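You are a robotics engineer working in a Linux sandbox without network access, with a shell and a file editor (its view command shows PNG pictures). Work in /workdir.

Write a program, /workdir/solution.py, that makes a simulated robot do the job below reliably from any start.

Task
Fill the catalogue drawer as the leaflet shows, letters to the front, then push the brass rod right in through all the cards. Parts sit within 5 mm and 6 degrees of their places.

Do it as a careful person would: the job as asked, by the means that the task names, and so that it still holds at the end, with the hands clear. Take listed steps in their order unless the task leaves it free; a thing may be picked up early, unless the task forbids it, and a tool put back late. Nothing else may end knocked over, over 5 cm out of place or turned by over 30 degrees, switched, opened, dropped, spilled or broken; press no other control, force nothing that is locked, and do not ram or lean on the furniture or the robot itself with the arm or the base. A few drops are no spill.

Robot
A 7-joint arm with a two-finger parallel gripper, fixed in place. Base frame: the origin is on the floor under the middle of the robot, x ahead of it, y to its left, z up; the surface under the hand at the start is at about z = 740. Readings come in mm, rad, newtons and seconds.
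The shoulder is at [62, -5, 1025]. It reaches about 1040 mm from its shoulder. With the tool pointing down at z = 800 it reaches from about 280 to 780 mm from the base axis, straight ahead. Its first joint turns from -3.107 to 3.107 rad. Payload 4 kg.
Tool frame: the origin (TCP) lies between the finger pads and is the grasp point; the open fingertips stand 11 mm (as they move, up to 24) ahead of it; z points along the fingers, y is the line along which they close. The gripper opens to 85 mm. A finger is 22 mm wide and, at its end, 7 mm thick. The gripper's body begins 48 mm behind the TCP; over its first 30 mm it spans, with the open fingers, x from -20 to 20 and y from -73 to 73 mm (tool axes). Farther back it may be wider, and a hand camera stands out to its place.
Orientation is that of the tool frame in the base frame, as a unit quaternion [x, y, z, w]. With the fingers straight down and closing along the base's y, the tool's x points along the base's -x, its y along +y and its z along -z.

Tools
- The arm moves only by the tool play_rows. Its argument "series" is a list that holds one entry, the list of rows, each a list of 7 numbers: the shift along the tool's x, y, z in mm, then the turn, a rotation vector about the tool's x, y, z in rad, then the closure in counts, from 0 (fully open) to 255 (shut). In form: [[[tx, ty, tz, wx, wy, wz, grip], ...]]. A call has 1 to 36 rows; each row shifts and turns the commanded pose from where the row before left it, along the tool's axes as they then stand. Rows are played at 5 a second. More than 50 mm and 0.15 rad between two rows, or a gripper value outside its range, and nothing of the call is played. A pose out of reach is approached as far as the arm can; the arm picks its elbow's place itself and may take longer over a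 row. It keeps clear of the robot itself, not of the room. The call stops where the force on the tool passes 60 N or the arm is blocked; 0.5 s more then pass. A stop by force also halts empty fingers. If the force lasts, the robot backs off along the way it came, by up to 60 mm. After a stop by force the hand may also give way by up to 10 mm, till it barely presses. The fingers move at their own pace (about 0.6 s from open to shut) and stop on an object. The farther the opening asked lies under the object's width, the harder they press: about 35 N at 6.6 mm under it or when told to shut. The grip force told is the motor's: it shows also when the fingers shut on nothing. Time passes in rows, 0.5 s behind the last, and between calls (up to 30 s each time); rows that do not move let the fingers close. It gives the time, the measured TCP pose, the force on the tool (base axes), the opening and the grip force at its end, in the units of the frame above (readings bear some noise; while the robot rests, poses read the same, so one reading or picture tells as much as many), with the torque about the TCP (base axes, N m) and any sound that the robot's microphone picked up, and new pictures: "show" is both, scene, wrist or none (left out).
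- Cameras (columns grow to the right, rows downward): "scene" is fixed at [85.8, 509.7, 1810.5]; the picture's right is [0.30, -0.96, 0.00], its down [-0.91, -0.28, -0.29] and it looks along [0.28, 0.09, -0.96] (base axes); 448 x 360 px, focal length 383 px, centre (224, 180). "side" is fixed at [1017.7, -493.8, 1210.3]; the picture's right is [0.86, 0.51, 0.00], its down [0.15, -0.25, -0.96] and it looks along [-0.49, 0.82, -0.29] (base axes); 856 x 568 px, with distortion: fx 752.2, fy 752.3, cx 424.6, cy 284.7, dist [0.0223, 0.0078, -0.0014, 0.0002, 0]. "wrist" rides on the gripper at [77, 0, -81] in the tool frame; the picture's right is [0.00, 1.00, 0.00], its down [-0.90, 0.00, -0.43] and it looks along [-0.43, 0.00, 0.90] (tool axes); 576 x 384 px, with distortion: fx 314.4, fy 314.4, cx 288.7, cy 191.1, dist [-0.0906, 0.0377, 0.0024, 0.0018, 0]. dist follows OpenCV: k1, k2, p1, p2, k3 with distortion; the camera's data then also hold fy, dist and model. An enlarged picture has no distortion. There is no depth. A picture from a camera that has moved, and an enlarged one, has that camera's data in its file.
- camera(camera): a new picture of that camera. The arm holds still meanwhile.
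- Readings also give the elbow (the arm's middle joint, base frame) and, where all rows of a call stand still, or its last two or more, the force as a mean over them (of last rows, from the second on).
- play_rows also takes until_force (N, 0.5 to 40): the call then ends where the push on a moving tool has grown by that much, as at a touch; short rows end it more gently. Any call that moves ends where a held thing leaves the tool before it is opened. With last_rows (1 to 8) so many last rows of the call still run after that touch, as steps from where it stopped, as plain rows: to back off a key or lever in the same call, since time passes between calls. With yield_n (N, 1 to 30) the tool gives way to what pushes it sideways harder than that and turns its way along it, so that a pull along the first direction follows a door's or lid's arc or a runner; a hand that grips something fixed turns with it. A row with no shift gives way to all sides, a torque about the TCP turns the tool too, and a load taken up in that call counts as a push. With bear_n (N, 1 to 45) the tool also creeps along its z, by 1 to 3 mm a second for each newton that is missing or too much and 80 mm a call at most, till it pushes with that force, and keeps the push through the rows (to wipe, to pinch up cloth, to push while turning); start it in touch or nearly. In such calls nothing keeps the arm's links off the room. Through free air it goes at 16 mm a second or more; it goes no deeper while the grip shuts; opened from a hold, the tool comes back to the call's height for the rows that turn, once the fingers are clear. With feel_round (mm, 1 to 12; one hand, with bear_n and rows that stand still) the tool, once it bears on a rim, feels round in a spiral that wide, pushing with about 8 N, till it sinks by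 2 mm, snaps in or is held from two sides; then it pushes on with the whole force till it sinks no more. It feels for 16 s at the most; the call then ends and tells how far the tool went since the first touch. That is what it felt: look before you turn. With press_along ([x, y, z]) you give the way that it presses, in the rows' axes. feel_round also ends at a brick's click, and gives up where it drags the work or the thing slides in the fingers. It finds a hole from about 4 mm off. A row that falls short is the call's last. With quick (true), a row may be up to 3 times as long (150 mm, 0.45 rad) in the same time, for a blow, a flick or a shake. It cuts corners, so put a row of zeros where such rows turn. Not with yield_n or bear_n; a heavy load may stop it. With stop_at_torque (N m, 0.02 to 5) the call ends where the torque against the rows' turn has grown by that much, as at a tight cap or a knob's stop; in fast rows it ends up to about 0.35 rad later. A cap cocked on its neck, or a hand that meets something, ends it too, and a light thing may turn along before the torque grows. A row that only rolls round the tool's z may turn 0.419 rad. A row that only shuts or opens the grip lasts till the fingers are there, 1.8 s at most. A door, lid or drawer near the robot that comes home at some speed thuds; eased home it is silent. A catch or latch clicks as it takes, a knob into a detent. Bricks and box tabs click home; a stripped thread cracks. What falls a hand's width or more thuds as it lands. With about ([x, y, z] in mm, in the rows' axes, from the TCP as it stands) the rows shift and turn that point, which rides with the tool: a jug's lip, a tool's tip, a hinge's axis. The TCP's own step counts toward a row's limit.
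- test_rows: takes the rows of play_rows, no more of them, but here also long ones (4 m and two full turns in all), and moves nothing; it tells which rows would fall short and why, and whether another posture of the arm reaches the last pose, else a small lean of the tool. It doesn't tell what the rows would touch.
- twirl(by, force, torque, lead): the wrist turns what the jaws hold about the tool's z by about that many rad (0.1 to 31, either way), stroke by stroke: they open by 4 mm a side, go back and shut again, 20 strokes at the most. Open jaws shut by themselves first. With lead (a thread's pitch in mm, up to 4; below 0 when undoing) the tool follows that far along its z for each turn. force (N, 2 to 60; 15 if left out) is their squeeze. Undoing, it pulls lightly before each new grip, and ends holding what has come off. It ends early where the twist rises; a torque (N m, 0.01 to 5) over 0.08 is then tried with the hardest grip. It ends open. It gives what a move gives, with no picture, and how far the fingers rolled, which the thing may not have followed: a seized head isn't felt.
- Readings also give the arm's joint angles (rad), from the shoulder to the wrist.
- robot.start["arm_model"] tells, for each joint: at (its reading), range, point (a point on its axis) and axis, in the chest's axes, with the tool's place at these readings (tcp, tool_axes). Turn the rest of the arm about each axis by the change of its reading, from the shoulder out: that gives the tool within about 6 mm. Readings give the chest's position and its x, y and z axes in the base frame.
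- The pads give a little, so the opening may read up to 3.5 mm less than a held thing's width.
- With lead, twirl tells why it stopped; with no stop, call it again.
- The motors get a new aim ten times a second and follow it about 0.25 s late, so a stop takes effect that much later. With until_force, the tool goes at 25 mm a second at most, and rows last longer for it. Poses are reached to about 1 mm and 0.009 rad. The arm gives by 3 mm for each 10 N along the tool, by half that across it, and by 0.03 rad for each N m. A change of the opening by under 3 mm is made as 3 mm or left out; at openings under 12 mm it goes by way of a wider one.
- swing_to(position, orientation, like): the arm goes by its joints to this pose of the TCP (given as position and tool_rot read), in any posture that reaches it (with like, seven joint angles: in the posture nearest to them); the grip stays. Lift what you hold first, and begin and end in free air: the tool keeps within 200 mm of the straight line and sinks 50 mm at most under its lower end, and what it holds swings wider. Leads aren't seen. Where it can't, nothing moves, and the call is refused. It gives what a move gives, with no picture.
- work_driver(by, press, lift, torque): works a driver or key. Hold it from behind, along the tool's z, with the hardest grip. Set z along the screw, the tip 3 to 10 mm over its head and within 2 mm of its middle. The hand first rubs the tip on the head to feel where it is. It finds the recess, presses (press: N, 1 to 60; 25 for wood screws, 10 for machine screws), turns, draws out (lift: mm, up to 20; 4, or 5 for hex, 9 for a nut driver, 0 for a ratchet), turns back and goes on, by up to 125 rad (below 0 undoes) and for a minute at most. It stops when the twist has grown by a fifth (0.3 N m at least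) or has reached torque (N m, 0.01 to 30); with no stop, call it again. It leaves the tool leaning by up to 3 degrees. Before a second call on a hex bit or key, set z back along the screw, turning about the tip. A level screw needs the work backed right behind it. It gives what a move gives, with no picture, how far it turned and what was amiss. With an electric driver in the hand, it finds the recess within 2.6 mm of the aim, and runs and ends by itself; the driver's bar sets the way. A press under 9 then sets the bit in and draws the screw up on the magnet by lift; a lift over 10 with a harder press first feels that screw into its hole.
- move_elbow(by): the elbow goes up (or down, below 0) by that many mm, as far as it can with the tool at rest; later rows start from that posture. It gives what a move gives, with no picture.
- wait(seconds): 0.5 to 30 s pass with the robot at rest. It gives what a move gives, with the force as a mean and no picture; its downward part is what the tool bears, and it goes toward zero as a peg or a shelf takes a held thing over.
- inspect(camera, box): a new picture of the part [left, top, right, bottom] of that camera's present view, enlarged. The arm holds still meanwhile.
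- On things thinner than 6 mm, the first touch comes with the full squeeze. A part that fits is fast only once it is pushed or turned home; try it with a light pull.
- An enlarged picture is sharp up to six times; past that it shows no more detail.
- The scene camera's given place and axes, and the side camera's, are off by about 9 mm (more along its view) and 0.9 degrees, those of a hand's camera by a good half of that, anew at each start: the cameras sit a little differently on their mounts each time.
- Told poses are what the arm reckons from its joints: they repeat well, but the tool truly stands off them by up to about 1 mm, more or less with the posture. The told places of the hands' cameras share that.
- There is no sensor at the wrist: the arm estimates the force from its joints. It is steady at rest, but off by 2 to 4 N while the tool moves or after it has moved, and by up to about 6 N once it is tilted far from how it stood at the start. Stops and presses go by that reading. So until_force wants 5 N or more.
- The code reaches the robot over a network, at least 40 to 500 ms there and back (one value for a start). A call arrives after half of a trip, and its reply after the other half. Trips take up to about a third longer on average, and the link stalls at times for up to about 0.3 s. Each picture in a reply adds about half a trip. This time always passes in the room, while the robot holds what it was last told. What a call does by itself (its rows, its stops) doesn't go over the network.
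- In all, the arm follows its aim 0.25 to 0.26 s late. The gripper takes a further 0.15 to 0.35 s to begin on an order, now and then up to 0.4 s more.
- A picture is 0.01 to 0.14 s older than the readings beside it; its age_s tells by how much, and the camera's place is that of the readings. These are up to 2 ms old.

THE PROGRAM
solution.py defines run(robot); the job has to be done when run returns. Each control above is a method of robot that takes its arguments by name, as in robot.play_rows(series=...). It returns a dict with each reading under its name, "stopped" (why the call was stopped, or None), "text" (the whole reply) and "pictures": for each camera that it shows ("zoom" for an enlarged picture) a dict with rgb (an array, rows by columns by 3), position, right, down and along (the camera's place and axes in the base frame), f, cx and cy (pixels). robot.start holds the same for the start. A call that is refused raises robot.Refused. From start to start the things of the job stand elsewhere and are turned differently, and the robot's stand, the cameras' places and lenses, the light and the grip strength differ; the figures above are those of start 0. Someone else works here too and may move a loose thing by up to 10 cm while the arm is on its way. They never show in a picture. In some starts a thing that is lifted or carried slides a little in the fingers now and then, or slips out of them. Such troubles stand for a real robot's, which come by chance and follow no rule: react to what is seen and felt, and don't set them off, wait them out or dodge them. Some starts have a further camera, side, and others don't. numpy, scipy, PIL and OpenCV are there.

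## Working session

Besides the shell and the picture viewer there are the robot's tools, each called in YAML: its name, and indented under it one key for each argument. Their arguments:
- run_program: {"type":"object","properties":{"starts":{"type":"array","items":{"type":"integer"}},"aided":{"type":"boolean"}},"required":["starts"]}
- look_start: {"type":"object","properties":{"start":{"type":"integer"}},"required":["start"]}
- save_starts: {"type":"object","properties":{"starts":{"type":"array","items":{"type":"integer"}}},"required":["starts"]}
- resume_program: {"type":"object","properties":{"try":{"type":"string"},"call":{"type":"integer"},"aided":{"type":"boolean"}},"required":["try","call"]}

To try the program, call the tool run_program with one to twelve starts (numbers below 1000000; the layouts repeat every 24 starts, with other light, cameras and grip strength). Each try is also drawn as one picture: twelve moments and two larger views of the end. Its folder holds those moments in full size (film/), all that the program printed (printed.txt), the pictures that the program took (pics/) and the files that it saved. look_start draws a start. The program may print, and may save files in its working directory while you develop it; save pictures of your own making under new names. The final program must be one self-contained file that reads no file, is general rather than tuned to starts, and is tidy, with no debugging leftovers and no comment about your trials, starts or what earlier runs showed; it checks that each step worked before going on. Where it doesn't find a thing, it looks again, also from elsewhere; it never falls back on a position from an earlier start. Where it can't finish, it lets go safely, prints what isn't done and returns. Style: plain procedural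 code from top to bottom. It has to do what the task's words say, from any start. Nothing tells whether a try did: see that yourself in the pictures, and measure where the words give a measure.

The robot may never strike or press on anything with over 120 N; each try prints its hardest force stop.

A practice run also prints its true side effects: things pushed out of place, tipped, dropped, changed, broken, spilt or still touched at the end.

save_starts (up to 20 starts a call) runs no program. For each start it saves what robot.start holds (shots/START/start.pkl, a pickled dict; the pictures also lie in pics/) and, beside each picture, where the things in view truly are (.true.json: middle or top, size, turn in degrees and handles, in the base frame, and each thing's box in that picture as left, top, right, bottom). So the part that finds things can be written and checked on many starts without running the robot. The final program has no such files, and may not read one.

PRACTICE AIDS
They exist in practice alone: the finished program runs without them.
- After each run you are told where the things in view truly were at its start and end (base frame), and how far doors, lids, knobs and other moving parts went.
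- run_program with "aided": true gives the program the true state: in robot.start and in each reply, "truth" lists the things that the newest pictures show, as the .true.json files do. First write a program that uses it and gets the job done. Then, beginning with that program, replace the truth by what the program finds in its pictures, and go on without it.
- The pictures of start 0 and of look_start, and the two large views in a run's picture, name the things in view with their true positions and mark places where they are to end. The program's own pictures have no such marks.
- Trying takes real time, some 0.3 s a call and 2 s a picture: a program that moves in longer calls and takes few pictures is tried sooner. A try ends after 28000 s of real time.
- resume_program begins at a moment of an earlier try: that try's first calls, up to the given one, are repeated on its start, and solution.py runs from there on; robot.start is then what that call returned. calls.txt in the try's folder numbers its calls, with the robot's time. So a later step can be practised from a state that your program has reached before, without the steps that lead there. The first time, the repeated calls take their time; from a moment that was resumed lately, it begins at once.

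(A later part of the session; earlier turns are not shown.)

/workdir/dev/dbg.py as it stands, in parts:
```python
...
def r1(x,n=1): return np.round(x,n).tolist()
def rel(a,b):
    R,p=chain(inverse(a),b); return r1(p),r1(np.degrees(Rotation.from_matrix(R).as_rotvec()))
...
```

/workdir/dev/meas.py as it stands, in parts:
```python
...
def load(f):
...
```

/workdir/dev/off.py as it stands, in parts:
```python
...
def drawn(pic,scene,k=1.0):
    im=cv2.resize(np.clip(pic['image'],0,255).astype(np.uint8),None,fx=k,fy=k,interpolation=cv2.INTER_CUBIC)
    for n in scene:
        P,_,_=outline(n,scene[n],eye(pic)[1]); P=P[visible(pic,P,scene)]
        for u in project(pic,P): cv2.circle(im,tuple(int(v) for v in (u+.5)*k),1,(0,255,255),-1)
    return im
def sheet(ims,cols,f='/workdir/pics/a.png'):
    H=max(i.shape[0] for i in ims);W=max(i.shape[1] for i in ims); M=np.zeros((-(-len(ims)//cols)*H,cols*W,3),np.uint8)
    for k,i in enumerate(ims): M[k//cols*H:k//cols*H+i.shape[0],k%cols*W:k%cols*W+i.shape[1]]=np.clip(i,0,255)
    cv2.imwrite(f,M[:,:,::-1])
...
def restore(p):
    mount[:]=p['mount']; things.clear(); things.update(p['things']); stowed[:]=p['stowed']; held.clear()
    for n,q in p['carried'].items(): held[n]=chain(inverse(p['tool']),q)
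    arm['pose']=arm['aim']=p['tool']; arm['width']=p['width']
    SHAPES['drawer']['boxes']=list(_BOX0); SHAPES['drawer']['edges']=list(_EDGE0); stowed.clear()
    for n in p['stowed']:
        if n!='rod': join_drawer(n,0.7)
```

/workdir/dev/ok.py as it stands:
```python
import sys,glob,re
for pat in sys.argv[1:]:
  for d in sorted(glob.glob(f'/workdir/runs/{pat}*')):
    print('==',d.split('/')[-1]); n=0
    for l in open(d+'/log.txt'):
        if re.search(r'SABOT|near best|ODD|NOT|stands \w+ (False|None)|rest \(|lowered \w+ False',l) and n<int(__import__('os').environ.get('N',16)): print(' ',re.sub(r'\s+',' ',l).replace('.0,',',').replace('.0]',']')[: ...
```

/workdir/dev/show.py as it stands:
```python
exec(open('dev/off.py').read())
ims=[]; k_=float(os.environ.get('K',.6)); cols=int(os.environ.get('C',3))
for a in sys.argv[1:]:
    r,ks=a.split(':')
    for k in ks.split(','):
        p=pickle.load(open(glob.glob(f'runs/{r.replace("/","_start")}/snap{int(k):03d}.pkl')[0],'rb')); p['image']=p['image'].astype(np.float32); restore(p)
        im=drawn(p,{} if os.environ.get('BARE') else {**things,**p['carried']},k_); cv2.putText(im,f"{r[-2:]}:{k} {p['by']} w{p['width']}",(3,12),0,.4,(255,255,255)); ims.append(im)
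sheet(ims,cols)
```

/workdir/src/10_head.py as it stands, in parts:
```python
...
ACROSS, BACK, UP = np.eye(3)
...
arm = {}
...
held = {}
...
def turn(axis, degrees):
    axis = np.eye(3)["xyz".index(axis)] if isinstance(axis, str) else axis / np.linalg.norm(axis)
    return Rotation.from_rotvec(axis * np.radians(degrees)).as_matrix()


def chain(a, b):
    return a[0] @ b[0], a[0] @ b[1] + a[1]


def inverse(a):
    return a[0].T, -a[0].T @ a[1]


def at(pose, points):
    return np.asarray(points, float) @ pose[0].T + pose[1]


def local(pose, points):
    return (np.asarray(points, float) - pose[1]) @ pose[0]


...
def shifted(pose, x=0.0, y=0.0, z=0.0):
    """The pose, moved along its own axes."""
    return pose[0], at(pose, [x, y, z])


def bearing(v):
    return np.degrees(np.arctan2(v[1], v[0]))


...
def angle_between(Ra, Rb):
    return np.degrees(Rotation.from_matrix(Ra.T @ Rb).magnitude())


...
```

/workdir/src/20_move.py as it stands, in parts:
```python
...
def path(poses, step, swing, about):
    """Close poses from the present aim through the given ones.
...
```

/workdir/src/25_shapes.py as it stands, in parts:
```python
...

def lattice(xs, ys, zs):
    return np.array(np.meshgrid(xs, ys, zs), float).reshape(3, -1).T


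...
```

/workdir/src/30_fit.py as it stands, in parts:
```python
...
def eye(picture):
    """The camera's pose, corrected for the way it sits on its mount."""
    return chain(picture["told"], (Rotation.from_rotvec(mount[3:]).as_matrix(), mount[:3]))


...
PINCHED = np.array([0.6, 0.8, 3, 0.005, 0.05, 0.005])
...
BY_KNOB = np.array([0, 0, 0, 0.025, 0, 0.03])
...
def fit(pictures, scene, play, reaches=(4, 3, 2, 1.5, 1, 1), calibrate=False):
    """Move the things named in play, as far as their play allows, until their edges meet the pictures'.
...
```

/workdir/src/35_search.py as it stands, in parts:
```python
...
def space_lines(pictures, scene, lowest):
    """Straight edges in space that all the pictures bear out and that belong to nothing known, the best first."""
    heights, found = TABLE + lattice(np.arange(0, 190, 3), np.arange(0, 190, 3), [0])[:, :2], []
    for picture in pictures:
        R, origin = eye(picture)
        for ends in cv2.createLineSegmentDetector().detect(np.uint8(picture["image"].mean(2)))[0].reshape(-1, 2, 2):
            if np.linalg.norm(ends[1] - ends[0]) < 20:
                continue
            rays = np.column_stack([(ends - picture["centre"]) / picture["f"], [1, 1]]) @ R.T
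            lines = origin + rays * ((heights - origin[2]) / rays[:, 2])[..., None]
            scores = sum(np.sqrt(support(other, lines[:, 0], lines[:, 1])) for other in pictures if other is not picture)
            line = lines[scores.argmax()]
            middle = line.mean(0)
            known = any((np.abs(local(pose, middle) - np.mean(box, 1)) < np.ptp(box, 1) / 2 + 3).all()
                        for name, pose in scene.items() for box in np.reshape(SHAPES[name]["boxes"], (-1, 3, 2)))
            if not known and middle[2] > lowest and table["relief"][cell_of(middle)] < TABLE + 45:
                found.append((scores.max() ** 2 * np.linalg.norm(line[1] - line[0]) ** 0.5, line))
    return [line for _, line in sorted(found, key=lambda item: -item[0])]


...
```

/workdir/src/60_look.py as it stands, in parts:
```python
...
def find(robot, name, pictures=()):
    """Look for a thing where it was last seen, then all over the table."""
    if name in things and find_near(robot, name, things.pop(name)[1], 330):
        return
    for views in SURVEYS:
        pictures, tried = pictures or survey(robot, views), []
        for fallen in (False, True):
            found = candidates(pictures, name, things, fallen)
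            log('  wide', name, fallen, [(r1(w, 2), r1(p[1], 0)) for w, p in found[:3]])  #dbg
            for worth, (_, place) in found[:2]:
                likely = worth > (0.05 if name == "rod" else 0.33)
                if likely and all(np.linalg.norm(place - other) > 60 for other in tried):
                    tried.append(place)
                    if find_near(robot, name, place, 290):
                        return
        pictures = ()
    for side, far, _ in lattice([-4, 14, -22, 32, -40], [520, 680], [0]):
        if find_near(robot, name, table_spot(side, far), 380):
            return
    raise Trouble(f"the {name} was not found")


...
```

run_program:
  starts: [64,65,66,67,68,69]
  aided: true

```text
start 64: the program ran to its end; ended at 694 s after 259 calls; force stops 0; side effects: cat pack was dropped, not set down; cat pack was dropped, not set down; cat pack was dropped, not set down; picture: runs/027_start64/film.png
truly, at the start (base frame, mm): catalogue drawer middle [379.0, 581.0, 789.0], turned -43.0 degrees; red card pack middle [469.0, 336.0, 797.0], turned -46.0 degrees; yellow card pack middle [99.0, 599.0, 797.0], turned -47.0 degrees; green card pack middle [523.0, 388.0, 797.0], turned -46.0 degrees; blue card pack middle [210.0, 701.0, 797.0], turned -47.0 degrees; pink card pack middle [415.0, 284.0, 797.0], turned -46.0 degrees; grey card pack middle [154.0, 650.0, 797.0], turned -47.0 degrees; follower block middle [123.0, 813.0, 802.0], turned -108.0 degrees; brass rod middle [585.0, 273.0, 768.0], turned -46.0 degrees; card and rod board middle [496.0, 307.0, 756.0], turned -46.0 degrees
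truly, at the end (base frame, mm): catalogue drawer middle [320.0, 493.0, 789.0], turned -43.0 degrees; red card pack middle [272.0, 443.0, 793.0], turned -43.0 degrees; yellow card pack middle [287.0, 459.0, 793.0], turned -43.0 degrees; green card pack middle [303.0, 474.0, 793.0], turned -43.0 degrees; blue card pack middle [254.0, 744.0, 762.0], turned -48.0 degrees; pink card pack middle [414.0, 284.0, 797.0], turned -46.0 degrees; grey card pack middle [154.0, 650.0, 797.0], turned -47.0 degrees; follower block middle [123.0, 813.0, 802.0], turned -108.0 degrees; brass rod middle [585.0, 273.0, 768.0], turned -46.0 degrees; card board middle [127.0, 680.0, 755.0], turned -47.0 degrees
Stopped: the blue lies where the hand cannot take it. Not in place: blue, pink, grey, follower, rod

start 65: the program ran to its end; ended at 687 s after 326 calls; force stops 0; side effects: none; picture: runs/027_start65/film.png
truly, at the start (base frame, mm): catalogue drawer middle [483.0, 568.0, 789.0], turned -52.0 degrees; red card pack middle [537.0, 342.0, 797.0], turned -38.0 degrees; yellow card pack middle [188.0, 568.0, 797.0], turned -41.0 degrees; green card pack middle [584.0, 400.0, 797.0], turned -38.0 degrees; blue card pack middle [285.0, 682.0, 797.0], turned -41.0 degrees; pink card pack middle [491.0, 283.0, 797.0], turned -38.0 degrees; grey card pack middle [236.0, 625.0, 797.0], turned -41.0 degrees; follower block middle [83.0, 803.0, 755.0], turned -109.0 degrees; brass rod middle [661.0, 295.0, 768.0], turned -38.0 degrees; card and rod board middle [569.0, 317.0, 756.0], turned -38.0 degrees
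truly, at the end (base frame, mm): catalogue drawer middle [377.0, 470.0, 789.0], turned -46.0 degrees; red card pack middle [327.0, 422.0, 793.0], turned -46.0 degrees; yellow card pack middle [342.0, 437.0, 793.0], turned -46.0 degrees; green card pack middle [358.0, 452.0, 793.0], turned -46.0 degrees; blue card pack middle [374.0, 468.0, 793.0], turned -46.0 degrees; pink card pack middle [389.0, 483.0, 793.0], turned -46.0 degrees; grey card pack middle [406.0, 500.0, 793.0], turned -46.0 degrees; follower block middle [446.0, 847.0, 755.0], turned -37.0 degrees; brass rod middle [661.0, 295.0, 768.0], turned -38.0 degrees; card board middle [206.0, 651.0, 755.0], turned -41.0 degrees
Stopped: the follower lies where the hand cannot take it. Not in place: follower, rod

start 66: the program ran to its end; ended at 1150 s after 526 calls; force stops 0; side effects: none; picture: runs/027_start66/film.png
truly, at the start (base frame, mm): catalogue drawer middle [479.0, 578.0, 789.0], turned -39.0 degrees; red card pack middle [543.0, 316.0, 797.0], turned -23.0 degrees; yellow card pack middle [187.0, 581.0, 797.0], turned -45.0 degrees; green card pack middle [572.0, 385.0, 797.0], turned -23.0 degrees; blue card pack middle [293.0, 687.0, 797.0], turned -45.0 degrees; pink card pack middle [514.0, 247.0, 797.0], turned -23.0 degrees; grey card pack middle [240.0, 634.0, 797.0], turned -45.0 degrees; follower block middle [130.0, 734.0, 802.0], turned 33.0 degrees; brass rod middle [674.0, 305.0, 768.0], turned -23.0 degrees; card and rod board middle [580.0, 301.0, 756.0], turned -23.0 degrees
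truly, at the end (base frame, mm): catalogue drawer middle [471.0, 558.0, 789.0], turned -50.0 degrees; red card pack middle [417.0, 514.0, 793.0], turned -50.0 degrees; yellow card pack middle [434.0, 528.0, 793.0], turned -50.0 degrees; green card pack middle [452.0, 543.0, 793.0], turned -50.0 degrees; blue card pack middle [470.0, 557.0, 793.0], turned -50.0 degrees; pink card pack middle [487.0, 571.0, 793.0], turned -50.0 degrees; grey card pack middle [503.0, 586.0, 793.0], turned -50.0 degrees; follower block middle [524.0, 602.0, 798.0], turned -50.0 degrees; brass rod middle [460.0, 548.0, 758.0], turned -50.0 degrees; card board middle [212.0, 662.0, 755.0], turned -45.0 degrees; card and rod board middle [579.0, 301.0, 756.0], turned -23.0 degrees; catalogue leaflet middle [669.0, 712.0, 873.0], turned -43.0 degrees
The drawer is filled and the rod is home.

start 67: the program ran to its end; ended at 916 s after 391 calls; force stops 0; side effects: none; picture: runs/027_start67/film.png
truly, at the start (base frame, mm): catalogue drawer middle [459.0, 590.0, 789.0], turned -36.0 degrees; red card pack middle [518.0, 361.0, 797.0], turned -40.0 degrees; yellow card pack middle [136.0, 612.0, 797.0], turned -47.0 degrees; green card pack middle [566.0, 419.0, 797.0], turned -40.0 degrees; blue card pack middle [246.0, 714.0, 797.0], turned -47.0 degrees; pink card pack middle [470.0, 303.0, 797.0], turned -40.0 degrees; grey card pack middle [191.0, 663.0, 797.0], turned -47.0 degrees; follower block middle [46.0, 699.0, 802.0], turned 15.0 degrees; brass rod middle [641.0, 312.0, 768.0], turned -40.0 degrees; card board middle [164.0, 692.0, 755.0], turned -47.0 degrees
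truly, at the end (base frame, mm): catalogue drawer middle [345.0, 491.0, 789.0], turned -46.0 degrees; red card pack middle [295.0, 443.0, 793.0], turned -46.0 degrees; yellow card pack middle [310.0, 458.0, 793.0], turned -46.0 degrees; green card pack middle [326.0, 474.0, 793.0], turned -46.0 degrees; blue card pack middle [342.0, 489.0, 793.0], turned -46.0 degrees; pink card pack middle [357.0, 505.0, 793.0], turned -45.0 degrees; grey card pack middle [374.0, 521.0, 793.0], turned -45.0 degrees; follower block middle [495.0, 651.0, 755.0], turned -34.0 degrees; brass rod middle [641.0, 312.0, 768.0], turned -40.0 degrees; card and rod board middle [549.0, 335.0, 756.0], turned -40.0 degrees; catalogue leaflet middle [532.0, 864.0, 873.0], turned -50.0 degrees
Stopped: the follower lies where the hand cannot take it. Not in place: follower, rod

start 68: the program ran to its end; ended at 356 s after 120 calls; force stops 0; side effects: none; picture: runs/027_start68/film.png
truly, at the start (base frame, mm): catalogue drawer middle [568.0, 508.0, 789.0], turned -38.0 degrees; red card pack middle [608.0, 266.0, 797.0], turned -45.0 degrees; yellow card pack middle [250.0, 516.0, 797.0], turned -41.0 degrees; green card pack middle [661.0, 319.0, 797.0], turned -45.0 degrees; blue card pack middle [349.0, 629.0, 797.0], turned -41.0 degrees; pink card pack middle [555.0, 213.0, 797.0], turned -45.0 degrees; grey card pack middle [299.0, 573.0, 797.0], turned -41.0 degrees; follower block middle [124.0, 611.0, 802.0], turned -154.0 degrees; brass rod middle [725.0, 206.0, 768.0], turned -45.0 degrees; card and rod board middle [636.0, 238.0, 756.0], turned -45.0 degrees; card board middle [269.0, 599.0, 755.0], turned -41.0 degrees
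truly, at the end (base frame, mm): catalogue drawer middle [449.0, 416.0, 789.0], turned -31.0 degrees; red card pack middle [421.0, 371.0, 794.0], turned -31.0 degrees; yellow card pack middle [250.0, 516.0, 797.0], turned -41.0 degrees; green card pack middle [661.0, 319.0, 797.0], turned -45.0 degrees; blue card pack middle [349.0, 629.0, 797.0], turned -41.0 degrees; pink card pack middle [555.0, 213.0, 797.0], turned -45.0 degrees; grey card pack middle [299.0, 573.0, 797.0], turned -41.0 degrees; follower block middle [124.0, 611.0, 802.0], turned -154.0 degrees; brass rod middle [725.0, 206.0, 768.0], turned -45.0 degrees
Stopped: the red lies where the hand cannot take it. Not in place: red, yellow, green, blue, pink, grey, follower, rod

start 69: the program ran to its end; ended at 965 s after 487 calls; force stops 0; side effects: none; picture: runs/027_start69/film.png
truly, at the start (base frame, mm): catalogue drawer middle [336.0, 580.0, 789.0], turned -58.0 degrees; red card pack middle [395.0, 328.0, 797.0], turned -44.0 degrees; yellow card pack middle [33.0, 581.0, 797.0], turned -45.0 degrees; green card pack middle [447.0, 382.0, 797.0], turned -44.0 degrees; blue card pack middle [138.0, 688.0, 797.0], turned -45.0 degrees; pink card pack middle [342.0, 274.0, 797.0], turned -44.0 degrees; grey card pack middle [86.0, 634.0, 797.0], turned -45.0 degrees; follower block middle [-10.0, 734.0, 767.0], turned 45.0 degrees; brass rod middle [513.0, 269.0, 768.0], turned -44.0 degrees
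truly, at the end (base frame, mm): catalogue drawer middle [345.0, 603.0, 789.0], turned -39.0 degrees; red card pack middle [300.0, 549.0, 793.0], turned -39.0 degrees; yellow card pack middle [315.0, 566.0, 793.0], turned -39.0 degrees; green card pack middle [329.0, 584.0, 793.0], turned -39.0 degrees; blue card pack middle [342.0, 602.0, 793.0], turned -39.0 degrees; pink card pack middle [356.0, 619.0, 793.0], turned -39.0 degrees; grey card pack middle [371.0, 635.0, 793.0], turned -39.0 degrees; follower block middle [388.0, 655.0, 798.0], turned 141.0 degrees; brass rod middle [336.0, 591.0, 758.0], turned -39.0 degrees; card and rod board middle [424.0, 300.0, 756.0], turned -44.0 degrees; card board middle [57.0, 662.0, 755.0], turned -45.0 degrees; catalogue leaflet middle [553.0, 737.0, 873.0], turned -52.0 degrees
The drawer is filled and the rod is home.
```

```bash
cd /workdir && N=30 python dev/ok.py 027 | grep -v "ODD dropped"; grep -E "took|stands" runs/027_start64/log.txt | cut -c1-70
```

```text
== 027_start64
  [13] ODD SABOTAGE red [298, 472, 930] width 0.0 from drawer [0, -34, 190] 
  [16] near best red 0.63 ([298, 472, 748], [-0, -0, 1]) 
  [24] ODD SABOTAGE yellow [269, 492, 956] width 0.0 from drawer [-35, -38, 216] 
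  [27] near best yellow 0 None 
  [35] near best yellow 0.59 ([192, 541, 814], [1, 0, 0]) 
  [35] grip yellow cost 4.2 18.7 inf open 85.0 lean 30.0 rest ([447, 667, 802], [-1, -0.3, 0]) 
  [38] grip yellow cost 1.8 7.7 inf open 50.0 lean 40.0 rest ([432, 641, 740], [0, 0, 1]) 
  [55] ODD SABOTAGE blue [210, 695, 952] width 0.0 from drawer [-219, 71, 212] 
  [58] near best blue 0.44 ([273, 761, 750], [-0, -0.91, 0.42]) 
== 027_start65
  [19] ODD SABOTAGE yellow [189, 568, 954] width 0.0 from drawer [-202, -67, 214] 
  [22] near best yellow 0.55 ([187, 569, 752], [-0, 0.01, 1]) 
  [31] ODD SABOTAGE green [376, 462, 907] width 0.0 from drawer [5, -7, 167] 
  [34] near best green 0.64 ([373, 466, 748], [0, -0, 1]) 
  [44] ODD SABOTAGE pink [491, 282, 954] width 0.0 from drawer [214, -51, 214] 
  [47] near best pink 0.55 ([493, 281, 752], [0, 0, 1]) 
  [60] grip follower cost 5.3 22.6 inf open 85.0 lean 35.0 rest ([412, 686, 802], [0.5, -0.9, 0]) 
  [62] ODD SABOTAGE follower [292, 685, 962] width 0.0 from drawer [-214, 89, 222] 
  [65] near best follower 0.76 ([417, 807, 755], [0, -1, 0]) 
  [68] near best follower 0.8 ([417, 807, 755], [-0, -1, 0]) 
== 027_start66
  [32] ODD SABOTAGE blue [381, 480, 879] width 2.1 from drawer [6, 15, 139] 
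  [33] lowered blue False ([-5, 14.6, 69.3], [-0, 7.8, 0]) [1.1, 0.1, -1.3] 
  [35] lowered blue False ([-3.7, 14.4, 50.2], [0.1, 5.5, 0.1]) [-0.7, -0.9, -2.3] 
  [46] ODD SABOTAGE pink [497, 282, 954] width 0.0 from drawer [229, -27, 214] 
  [49] near best pink 0.7 ([509, 238, 782], [-0.01, -1, -0.01]) 
  [49] grip pink cost 3.3 18.9 inf open 85.0 lean 44.3 rest ([698, 135, 802], [-0.7, -0.7, 0]) 
  [52] grip pink cost 1.8 7.2 inf open 50.0 lean 40.0 rest ([698, 135, 740], [0, 0, 1]) 
  [64] ODD SABOTAGE grey [417, 506, 884] width 0.0 from drawer [6, 59, 144] 
  [67] near best grey 0.69 ([413, 510, 748], [-0, 0, 1]) 
  [71] ODD SABOTAGE follower [128, 704, 985] width 0.0 from drawer [-333, -31, 245] 
  [74] near best follower 0.9 ([100, 747, 755], [-0, -1, 0]) 
  [77] near best follower 0.82 ([100, 747, 755], [-0, -1, 0]) 
  [77] grip follower cost 6.5 23.5 inf open 85.0 lean 30.0 rest ([412, 686, 802], [0.5, -0.9, 0]) 
  [80] grip follower cost 2.3 7.7 inf open 58.0 lean 45.0 rest ([465, 621, 740], [0, 0, 1]) 
  [97] near best rod 0.69 ([674, 305, 768], [-0, -0, 1]) 
  [100] ODD SABOTAGE rod [316, 427, 863] width 0.0 from drawer [-0, -202, 123] 
  [100] ODD rod laid down False 
  [103] near best rod 0.58 ([305, 415, 743], [0, 0.01, 1]) 
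== 027_start67
  [19] ODD SABOTAGE yellow [231, 540, 956] width 0.0 from drawer [-114, -48, 215] 
  [22] near best yellow 0.53 ([202, 564, 759], [-0.31, -0, 0.95]) 
  [31] ODD SABOTAGE green [345, 482, 884] width 0.0 from drawer [5, -6, 144] 
  [34] near best green 0.63 ([341, 487, 748], [0, -0, 1]) 
  [45] ODD SABOTAGE pink [376, 513, 882] width 1.9 from drawer [5, 37, 142] 
  [54] near best pink 0.82 ([651, 178, 740], [-0, -0, 1]) 
  [62] ODD SABOTAGE grey [389, 531, 952] width 0.0 from drawer [2, 58, 211] 
  [65] near best grey 0.6 ([349, 556, 778], [-0.49, -0.01, 0.87]) 
  [82] near best follower 0.75 ([468, 608, 755], [0, -1, -0]) 
  [85] near best follower 0.65 ([468, 609, 751], [-0, -1, 0.05]) 
== 027_start68
  [13] ODD SABOTAGE red [433, 386, 930] width 0.0 from drawer [-0, -34, 190] 
  [16] near best red 0.28 ([421, 368, 748], [-0, -0, 1]) 
  [24] near best red 0.28 ([417, 362, 748], [-0, -0, 1]) 
  [33] near best red 0.42 ([418, 363, 748], [-0, -0, 1]) 
== 027_start69
  [32] ODD SABOTAGE blue [289, 524, 877] width 0.0 from drawer [7, 15, 137] 
  [35] near best blue 0.75 ([283, 529, 748], [-0, 0, 1]) 
  [40] ODD SABOTAGE pink [301, 544, 876] width 1.9 from drawer [4, 37, 136] 
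  [46] near best pink 0.75 ([430, 534, 740], [0, 0, 1]) 
  [54] ODD SABOTAGE grey [314, 559, 933] width 0.0 from drawer [4, 58, 193] 
  [57] near best grey 0.76 ([325, 558, 773], [0.36, -0.26, 0.9]) 
  [57] grip grey cost 2.3 5.8 inf open 50.0 lean 16.9 rest ([402, 589, 740], [0, 0, 1]) 
  [66] grip follower cost 7.3 23.4 inf open 85.0 lean 30.0 rest ([412, 686, 802], [-0.9, -0.5, 0]) 
  [69] ODD SABOTAGE follower [385, 662, 864] width 72.8 from drawer [-6, 183, 124] 
  [72] near best follower 0.86 ([400, 704, 802], [1, 0, -0]) 
  [72] grip follower cost 1.8 7.7 inf open 58.0 lean 40.0 rest ([402, 589, 740], [0, 0, 1]) 
  [89] near best rod 0.63 ([514, 271, 768], [0, -0, 1]) 
  [92] ODD SABOTAGE rod [217, 446, 847] width 0.0 from drawer [0, -203, 107] 
  [92] ODD rod laid down False 
  [95] near best rod 0.47 ([210, 436, 742], [0, -0.01, 1]) 
[10]   took drawer 8.0 ([-0.3, -0.5, -1.0], [0.1, 0.2, 0.1])
[13]   took red 21.7 ([0.3, 0.5, 0.3], [0.0, -0.3, -0.1])
[18]   took red 21.7 ([-0.4, -0.4, -0.3], [0.0, 0.1, -0.1])
[21]   stands red True ([-1.1, 36.8, -0.0], [-0.0, -0.0, -0.1])
[22]   stands red True ([-1.1, 0.0, -0.0], [-0.0, -0.0, 0.1])
[24]   took yellow 21.7 ([-0.1, 0.2, 0.1], [0.0, 0.0, 0.1])
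[37]   took yellow 73.8 ([-0.0, -0.1, -0.9], [-0.1, 0.1, 0.2])
[40]   took yellow 22.0 ([0.5, -0.1, -0.0], [0.2, -0.1, 0.1])
[43]   took yellow 21.7 ([-0.3, -0.3, 0.7], [0.2, 0.0, 0.3])
[46]   stands yellow True ([-0.6, 18.4, -0.0], [0.0, -0.0, 0.0])
[47]   stands yellow True ([-0.5, -0.4, -0.0], [-0.0, -0.0, 0.1])
[49]   took green 21.7 ([0.2, 0.3, -0.8], [0.0, 0.0, 0.2])
[52]   stands green True ([0.2, 19.2, -0.0], [-0.0, -0.0, 0.1])
[53]   stands green True ([0.5, -0.6, -0.0], [-0.0, -0.0, -0.0])
[55]   took blue 21.7 ([0.0, 0.0, -0.6], [-0.1, 0.1, 0.0])
```

```bash
cd /workdir && awk -F'[][]' '$2>=74' runs/027_start67/log.txt | cut -c1-190 | grep -v wide; K=0.75 C=4 python dev/show.py 027/64:56,57,58 027/68:14,15,16,31,33 027/67:78,79,83,84
```

```text
[74]   there drawer [0.83, 0.83] (0.9, 135, 12.0) ([0.6, -0.2, 0.0], [-0.0, 0.0, -0.2])
[74]   in hand follower 0.38 ([1.2, 1.0, -0.0], [0.6, -0.6, -1.2])
[74]    move short stopped in row 20: the force on the tool changed by as much as was asked; the commanded pose now lies on the row's line, as far along as the tool got ([-3.4, 5.8, -10.5], 
[75]   in hand follower 0.27 ([-5.3, 7.3, -5.6], [4.1, 3.3, -5.3])
[76]   there drawer [0.8, 0.8] (0.87, 131, 12.0) ([-0.1, -0.0, 0.0], [-0.0, 0.0, 0.0])
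[76]   in hand follower 0.31 ([-3.5, 9.5, -0.4], [5.4, 2.2, -0.3])
[77]   in hand follower 0.29 ([17.8, -18.3, -7.4], [-11.2, -10.3, 3.8])
[77]   set down follower [448.3, 593.8, 847.2] 803.6
[77]   grip follower cost 0.2 0.0 0.0 open 45.0 lean 5.0 rest None
[78]   there follower [0.82, 0.82] (0.91, 107, 0.2) ([1.8, -4.3, -0.0], [-0.0, -0.0, 2.4])
[79]   there follower [0.81, 0.81] (0.9, 105, 0.2) ([-0.1, -0.2, -0.0], [-0.0, -0.0, 0.0])
[79]   took follower 22.0 ([0.6, 0.4, 0.1], [0.1, -0.1, -0.0])
[79]    move short stopped in row 6: the held thing left the tool; the commanded pose is now the measured one ([0.9, -0.4, -9.1], [-0.1, 0.0, -0.1]) [1.2, -1.4, 2.0] [1.02, 0.8, -0.01, 0.89,
[79] ODD dropped follower [398.3, 541.6, 974.3] 825.1
[82]   there drawer [0.86, 0.86] (0.87, 874, 1.8) ([-0.1, 0.2, 0.0], [-0.0, 0.0, 0.2])
[82]   near follower 0.75 ([468.0, 608.0, 755.0], -34.0)
[82]   near best follower 0.75 ([468.0, 608.0, 755.0], [0.0, -1.0, -0.0])
[85]   near follower 0.59 ([468.0, 608.0, 755.0], -34.0)
[85]   near best follower 0.65 ([468.0, 609.0, 751.0], [-0.0, -1.0, 0.05])
```

View /workdir/pics/a.png

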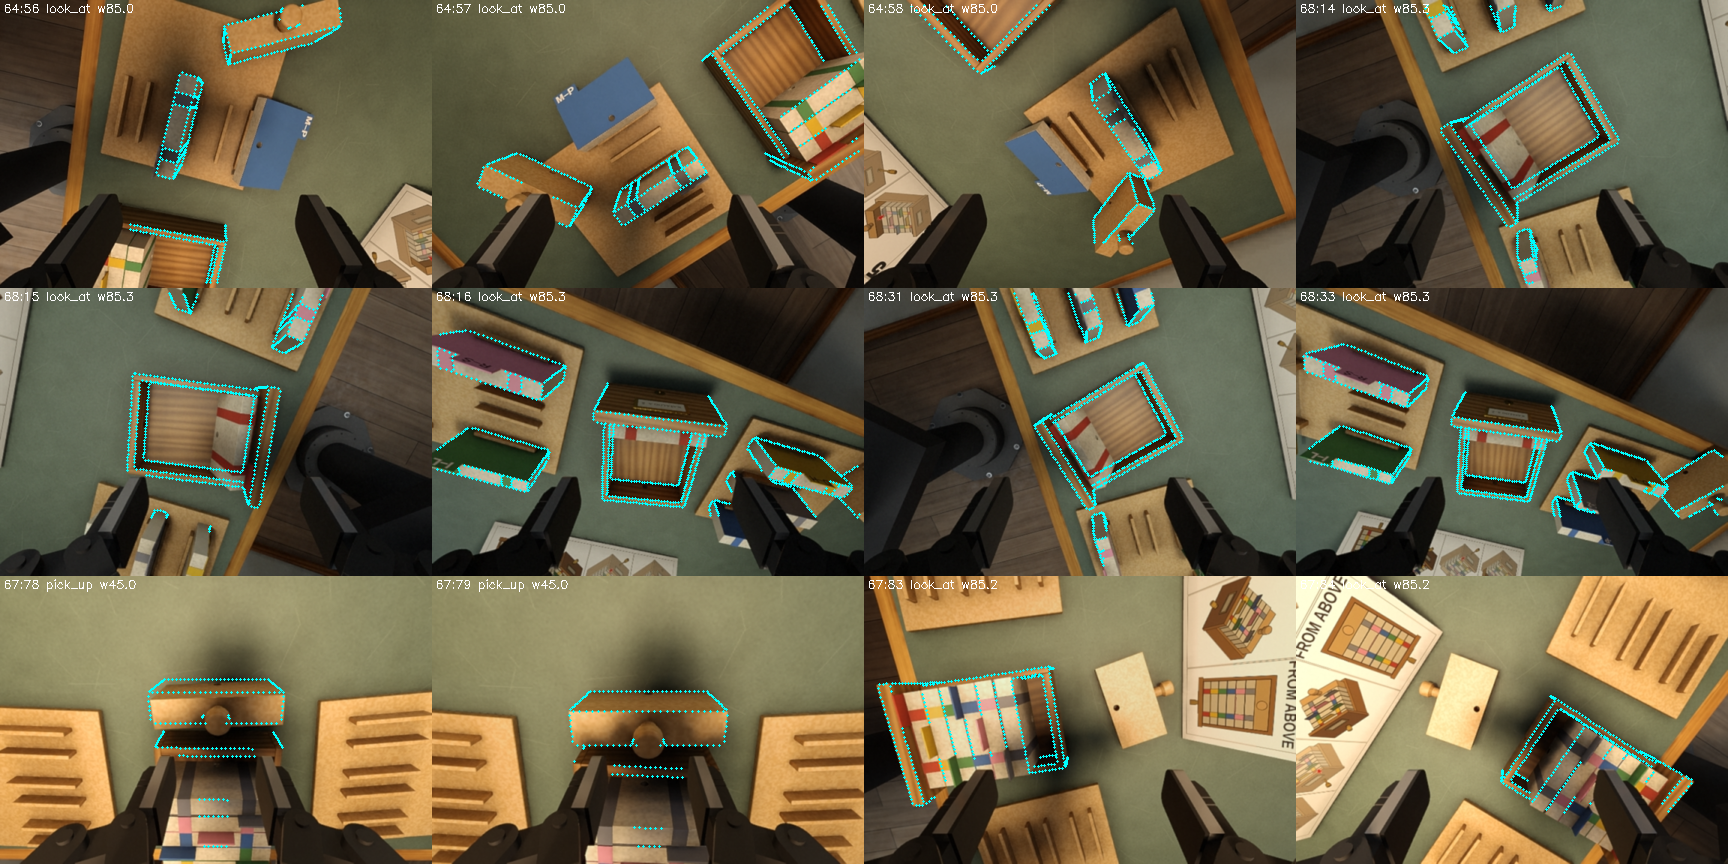

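```bash
cd /workdir && awk -F'[][]' '$2>=70 && $2<=74' runs/027_start67/log.txt | cut -c1-290 | grep -v wide | tail -8; K=1.0 C=3 python dev/show.py 027/67:72,73,74,75,76,77; grep -h "in hand follower\|lowered follower" runs/02[67]_start6[3569]/log.txt | cut -c1-110
```

```text
[71] STATE follower time 756.1
[71]   grip follower cost 1.2 0.4 0.4 open 45.0 lean 15.0 rest None
[72]   there follower [0.76, 0.76] (0.85, 98, 2.6) ([0.6, -0.3, -0.0], [0.0, -0.0, -0.0])
[73]   there follower [0.77, 0.77] (0.89, 77, 2.2) ([0.0, 0.0, -0.0], [0.0, -0.0, 0.0])
[73]   took follower 21.7 ([0.4, -0.4, 0.5], [0.0, -0.0, -0.1])
[74]   there drawer [0.83, 0.83] (0.9, 135, 12.0) ([0.6, -0.2, 0.0], [-0.0, 0.0, -0.2])
[74]   in hand follower 0.38 ([1.2, 1.0, -0.0], [0.6, -0.6, -1.2])
[74]    move short stopped in row 20: the force on the tool changed by as much as was asked; the commanded pose now lies on the row's line, as far along as the tool got ([-3.4, 5.8, -10.5], [1.9, 2.1, 0.8]) [0.2, 1.2, -1.0] [0.96, 0.75, 0.14, 1.32, -0.42, 0.91, 0.93]
[81]   in hand follower 0.67 ([0.3, -0.5, -1.3], [-0.9, -0.1, -0.1])
[82]   in hand follower 0.68 ([-0.7, -0.0, 0.3], [0.3, 0.2, 0.3])
[82]   lowered follower True ([-1.4, 67.3, 31.0], [0.2, 0.3, -0.0]) [0.4, 0.0, -0.8]
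[80]   in hand follower 0.56 ([1.8, 0.0, 0.2], [0.0, 0.1, -2.0])
[83]   in hand follower 0.46 ([-0.7, 1.0, -0.4], [0.0, 0.0, 0.1])
[86]   in hand follower 0.75 ([-0.4, -1.5, 0.0], [-0.8, 0.4, 0.0])
[87]   in hand follower 0.55 ([-0.7, -0.5, 0.0], [-0.3, 0.2, 0.1])
[87]   lowered follower True ([-1.4, 66.5, 29.5], [-0.2, 0.2, -0.0]) [1.2, 0.4, -3.1]
[69]   in hand follower 0.78 ([-0.3, -0.5, 0.0], [0.0, -0.1, 0.0])
[75]   in hand follower 0.64 ([0.3, -0.2, -0.6], [-0.0, 0.0, -0.0])
[78]   in hand follower 0.81 ([0.6, -0.3, 0.1], [-0.0, -0.1, -0.1])
[79]   in hand follower 0.76 ([-0.3, 0.2, 0.3], [-0.0, 0.3, 0.1])
[79]   lowered follower True ([0.3, 67.8, 29.9], [0.0, 0.4, -0.1]) [1.1, 0.7, -0.8]
```

View /workdir/pics/a.png

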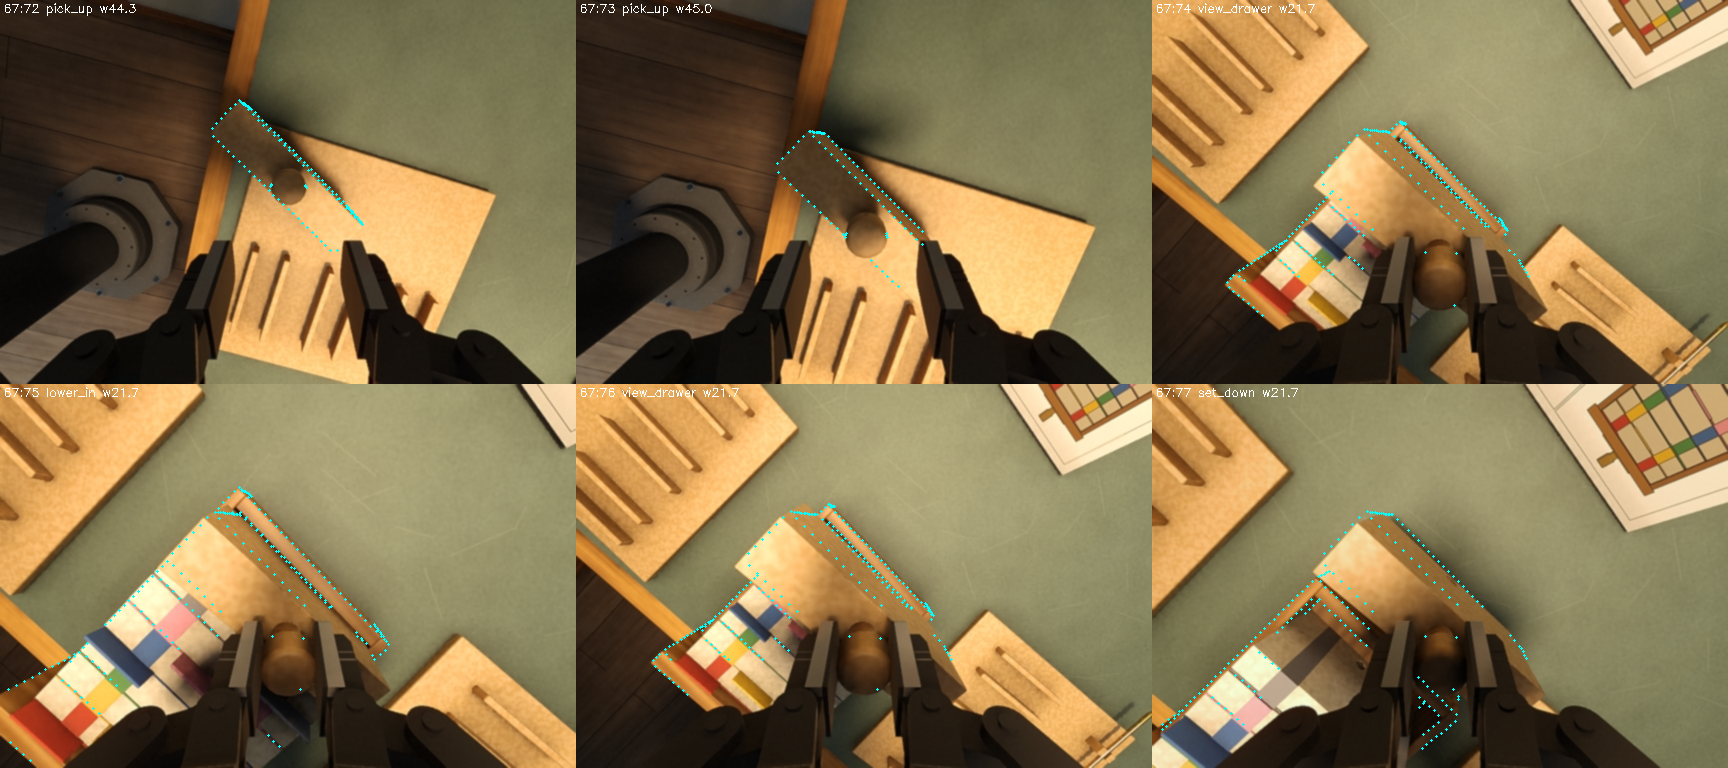

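```bash
cd /workdir && cat > /tmp/v.py <<'E'
exec(open('dev/off.py').read())
p=pickle.load(open('runs/027_start67/snap074.pkl','rb')); p['image']=p['image'].astype(np.float32); restore(p); name='follower'
print([t for t in p['truth'] if 'foll' in t['name']]); q=p['carried'][name]; print('model centre',r1(at(q,[0,0,50])), r1(bearing(q[0][:,0])), 'held',r1(held[name][1]))
pads=shifted(arm['pose'],z=8); down=local((pads[0],np.zeros(3)),-UP)*[1,0,1]; down/=np.linalg.norm(down); before=chain(inverse(pads),q); res=[]
for sunk,turned,tw in lattice([0,5,10,15,20],range(-28,29,7),[0,-6,6,-12,12]):
    trial={**things,name:chain(pads,chain((turn('y',turned),sunk*down),(before[0]@turn('z',tw),before[1])))}
    s,c=fit([p],trial,{name:PINCHED+BY_KNOB},(4,3,2,1.5,1,.7))[name]; res.append((s*c/(c+12),s,c,(sunk,turned,tw),trial[name]))
res.sort(key=lambda r:-r[0])
for r in res[:5]: print(r1(r[0],2),r[1:3],r1(r[3]),rel(before,chain(inverse(pads),r[4])),r1(at(r[4],[0,0,50])),rel((np.eye(3),np.zeros(3)),chain(chain(inverse(pads),r[4]),inverse(before))))
sheet([drawn(p,{name:q},2.5)[250:850,300:1100],drawn(p,{name:res[0][4]},2.5)[250:850,300:1100]],2)
E
python /tmp/v.py
```

```text
[{'name': 'follower block', 'centre': [398.0, 542.0, 907.0], 'size': [125.0, 30.0, 100.0], 'yaw': -44.0, 'tilt': 4, 'foot_top_z': [852.0, 962.0]}]
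model centre [399.7, 542.1, 909.1] -45.5 held [-24.1, 0.0, 102.0]
0.34 (0.53, 22) [0.0, 0.0, 0.0] ([1.1, 1.9, -1.3], [1.0, -0.8, 0.0]) [400.7, 542.5, 907.8] ([-0.1, -0.1, 1.3], [-1.2, 0.2, -0.4])
0.34 (0.57, 18) [5.0, -14.0, 6.0] ([15.3, -15.5, -4.9], [-10.0, -9.0, 2.7]) [399.8, 532.0, 902.9] ([-1.1, 0.5, 7.2], [1.4, -13.5, -2.4])
0.33 (0.57, 17) [20.0, -14.0, 6.0] ([18.7, -16.5, -16.2], [-10.3, -10.3, 3.8]) [400.8, 529.7, 891.3] ([-5.4, 0.8, 18.3], [1.0, -14.6, -3.7])
0.33 (0.56, 17) [15.0, -14.0, 6.0] ([16.4, -16.9, -12.9], [-10.5, -9.4, 3.1]) [399.6, 530.8, 894.7] ([-3.9, 0.3, 15.1], [1.5, -14.1, -2.8])
0.32 (0.55, 17) [10.0, -14.0, 6.0] ([16.0, -16.2, -9.4], [-10.4, -9.4, 3.0]) [399.8, 531.4, 898.2] ([-2.5, 0.5, 11.8], [1.4, -13.9, -2.7])
```

View /workdir/pics/a.png

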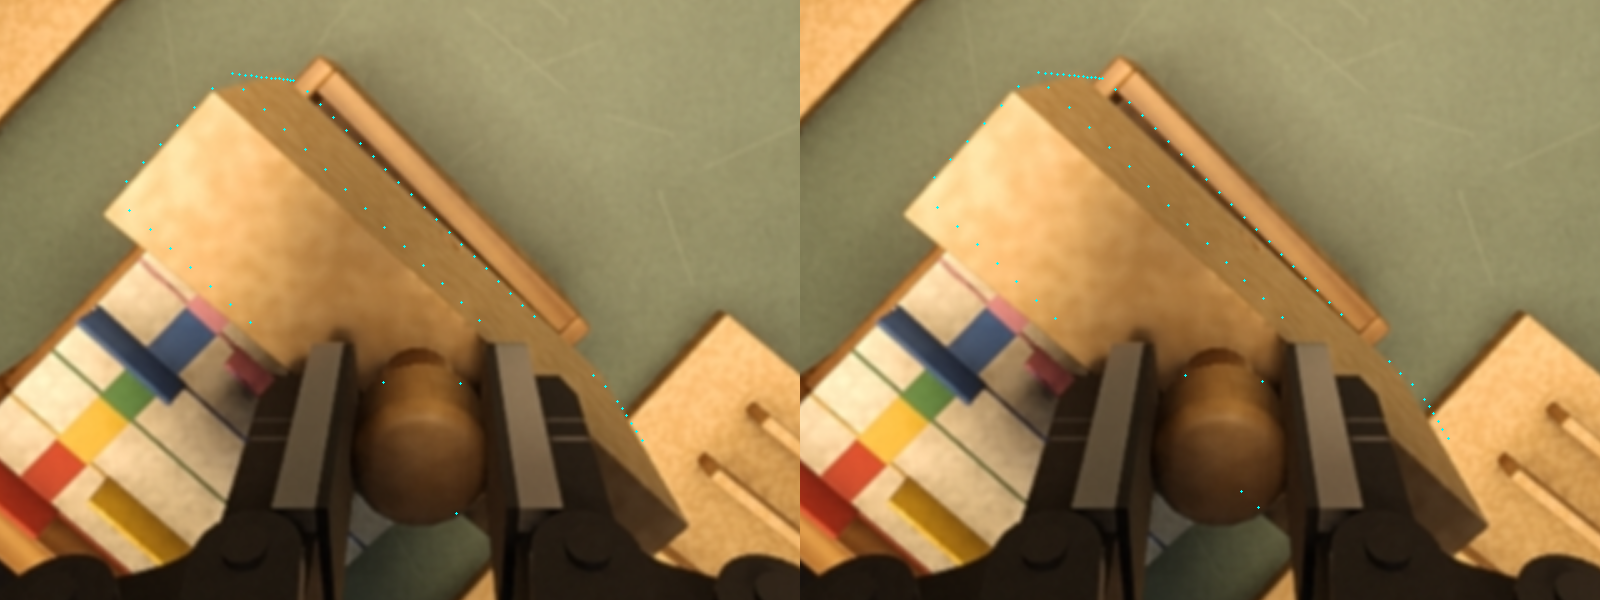

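```bash
cd /workdir && cat > dev/t28.py <<'E'
exec(open('dev/off.py').read())
from multiprocessing import Pool
def log(*a): pass
if not os.path.exists('knob.pkl'):
    L=[]
    for f in sorted(glob.glob('runs/02[3-7]_start*/snap*.pkl')):
        p=pickle.load(open(f,'rb'))
        if 'follower' in p['carried'] and 18<p['width']<25 and p['by']!='look_at': L.append(f)
    pickle.dump(L,open('knob.pkl','wb'))
L=pickle.load(open('knob.pkl','rb')); L=[f for f in L if 'start62' not in f or int(f[-7:-4])<80]
def search(p,slips,play,reaches):
    name='follower'; pads=shifted(arm['pose'],z=8); down=local((pads[0],np.zeros(3)),-UP)*[1,0,1]; down/=np.linalg.norm(down); before=chain(inverse(pads),p['carried'][name]); best=-9,None
    for sunk,turned,tw,sl in slips:
        trial={**things,name:chain(pads,chain((turn('y',turned),sunk*down+sl*ACROSS),(before[0]@turn('z',tw),before[1])))}
        s,c=fit([p],trial,{name:play},reaches)[name]; R,shift=chain(chain(inverse(pads),trial[name]),inverse(before)); odd=np.linalg.norm(shift-max(0,shift@down)*down)
        w=s*c/(c+12)-.004*angle_between(np.eye(3),R)-.01*odd
        if w>best[0]: best=w,trial[name],shift,np.degrees(Rotation.from_matrix(R).as_rotvec())
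    return best
def job(f):
    p=pickle.load(open(f,'rb')); p['image']=p['image'].astype(np.float32); restore(p); T=[t for t in p['truth'] or [] if 'foll' in t['name']]
    out=[]
    for slips,play in ((lattice([0,5,10],[0,-7,7,-14,14],[0,-5,5,-11,11,-18,18],[0]),PINCHED+BY_KNOB),
                       (lattice([0,7],[0,-6,6,-13,13],[0,-7,7,-15,15],[0,-4,4]),np.array([2.5,.8,3,.03,.06,.05]))):
        w,q,sh,r=search(p,slips,play,(4,3,2,1.5,1,.7)); e=(np.linalg.norm(at(q,[0,0,50])-T[0]['centre']),np.degrees(np.arccos(min(1,q[0][2,2])))-T[0]['tilt']) if T else (np.nan,np.nan)
        out.append((w,*e,sh,r))
    return f,p['by'],out
with Pool(2) as P: res=P.map(job,L)
print(len(res))
for k in (0,1): A=np.array([r[2][k][:3] for r in res]); print(k,'worth mean',A[:,0].mean().round(2),'n<.45',(A[:,0]<.45).sum(),'centre err',np.nanmean(A[:,1]).round(2),np.nanmax(A[:,1]).round(1),'tilt err',np.nanmean(abs(A[:,2])).round(2),np.nanmax(abs(A[:,2])).round(1))
for f,by,o in res:
    if min(o[0][0],o[1][0])<.45 or abs(o[0][0]-o[1][0])>.08 or max(o[0][1],o[1][1])>3: print(f[5:-4].replace('_start','/').replace('/snap',':'),by[:5],' | '.join(f'{w:.2f} e{e:.1f} t{t:.1f} {r1(sh,0)} {r1(r,0)}'.replace('.0,',',').replace('.0]',']') for w,e,t,sh,r in o))
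E
time python dev/t28.py
```

```text
multiprocessing.pool.RemoteTraceback: 
"""
Traceback (most recent call last):
  File "/workdir/dev/t28.py", line 22, in job
    for slips,play in ((lattice([0,5,10],[0,-7,7,-14,14],[0,-5,5,-11,11,-18,18],[0]),PINCHED+BY_KNOB),
                        ~~~~~~~^^^^^^^^^^^^^^^^^^^^^^^^^^^^^^^^^^^^^^^^^^^^^^^^^^^^^
TypeError: lattice() takes 3 positional arguments but 4 were given
"""

The above exception was the direct cause of the following exception:

Traceback (most recent call last):
  File "/workdir/dev/t28.py", line 27, in <module>
    with Pool(2) as P: res=P.map(job,L)
                           ~~~~~^^^^^^^
TypeError: lattice() takes 3 positional arguments but 4 were given

real	0m9.556s
user	0m1.828s
sys	0m2.376s
```

```bash
cd /workdir && cat > /tmp/e.py <<'E'
from dev.sub import *
sub('src/25_shapes.py','''def lattice(xs, ys, zs):
    return np.array(np.meshgrid(xs, ys, zs), float).reshape(3, -1).T''','''def lattice(*values):
    """Every combination of the values, one to a row."""
    return np.array(np.meshgrid(*values), float).reshape(len(values), -1).T''')
sub('src/35_search.py','lattice(np.arange(0, 190, 3), np.arange(0, 190, 3), [0])[:, :2], []','lattice(range(0, 190, 3), range(0, 190, 3)), []')
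sub('src/60_look.py','for side, far, _ in lattice([-4, 14, -22, 32, -40], [520, 680], [0]):','for side, far in lattice([-4, 14, -22, 32, -40], [520, 680]):')
E
PYTHONPATH=. python /tmp/e.py; time python dev/t28.py
```

```text
79
0 worth mean 0.62 n<.45 6 centre err 2.47 13.5 tilt err 1.5 9.4
1 worth mean 0.64 n<.45 3 centre err 1.85 4.3 tilt err 1.32 11.2
024/40:056 aim_o 0.46 e2.7 t1.8 [-2, 0, 4] [-2, -4, 0] | 0.61 e2.8 t0.3 [-2, 0, 1] [-1, -2, -0]
024/40:058 aim_o 0.66 e3.3 t-5.3 [0, -0, 0] [-0, 1, 1] | 0.72 e2.3 t-4.4 [-2, 0, 1] [-1, 1, -1]
024/40:059 lower 0.56 e5.1 t4.9 [-0, -0, -1] [1, 1, 2] | 0.55 e3.5 t4.2 [-1, -0, 0] [1, 1, 2]
024/40:062 set_d 0.62 e3.0 t-3.3 [0, -0, 1] [-0, -1, -0] | 0.64 e3.3 t-2.6 [-3, 0, 4] [-1, 0, -2]
024/47:059 lower 0.57 e1.2 t0.5 [-0, -0, -1] [0, -2, 0] | 0.65 e2.1 t2.8 [1, 0, 1] [1, -4, 0]
024/48:057 lower 0.56 e5.2 t1.3 [-1, 0, 2] [-1, 2, 0] | 0.62 e2.3 t-0.6 [1, 1, -0] [-0, -1, 0]
025/56:058 lower 0.34 enan tnan [0, 0, 1] [-1, -0, -0] | 0.28 enan tnan [0, -1, -1] [1, -0, 1]
025/56:059 view_ 0.49 enan tnan [-4, 0, 10] [-1, -0, -1] | 0.43 enan tnan [2, -1, -3] [1, -1, 0]
025/59:057 lower 0.35 enan tnan [0, 0, 1] [-2, 8, -11] | 0.41 enan tnan [2, -0, 1] [-2, 6, -11]
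025/61:051 set_d 0.49 enan tnan [0, 0, 2] [1, 0, 0] | 0.59 enan tnan [1, 0, 1] [0, -1, -0]
027/66:086 view_ 0.71 e3.2 t0.9 [-1, -0, 2] [-1, 1, -0] | 0.68 e1.7 t0.8 [0, 0, 0] [-1, 0, -0]
027/66:087 lower 0.55 e5.6 t0.2 [-1, -1, 4] [1, -1, 1] | 0.57 e3.0 t11.2 [7, 1, 0] [3, -12, -0]
027/67:074 view_ 0.33 e2.9 t-2.7 [-0, -0, 1] [-1, 0, -0] | 0.53 e1.1 t-0.1 [-4, -0, 1] [1, 4, -0]
027/67:075 lower 0.25 e6.2 t-4.6 [-2, 0, 6] [-2, 5, 5] | 0.49 e4.3 t-3.6 [-3, -0, -2] [1, 6, -1]
027/67:076 view_ 0.31 e6.1 t-3.1 [-0, 0, 1] [-2, 5, -0] | 0.53 e3.1 t-0.5 [-5, -0, -2] [2, 8, 1]
027/67:077 set_d 0.30 e13.5 t9.4 [-3, 0, 10] [2, -15, -3] | 0.62 e1.3 t-0.5 [-6, 0, 1] [3, 5, -1]
real	2m11.611s
user	4m6.058s
sys	0m0.215s
```

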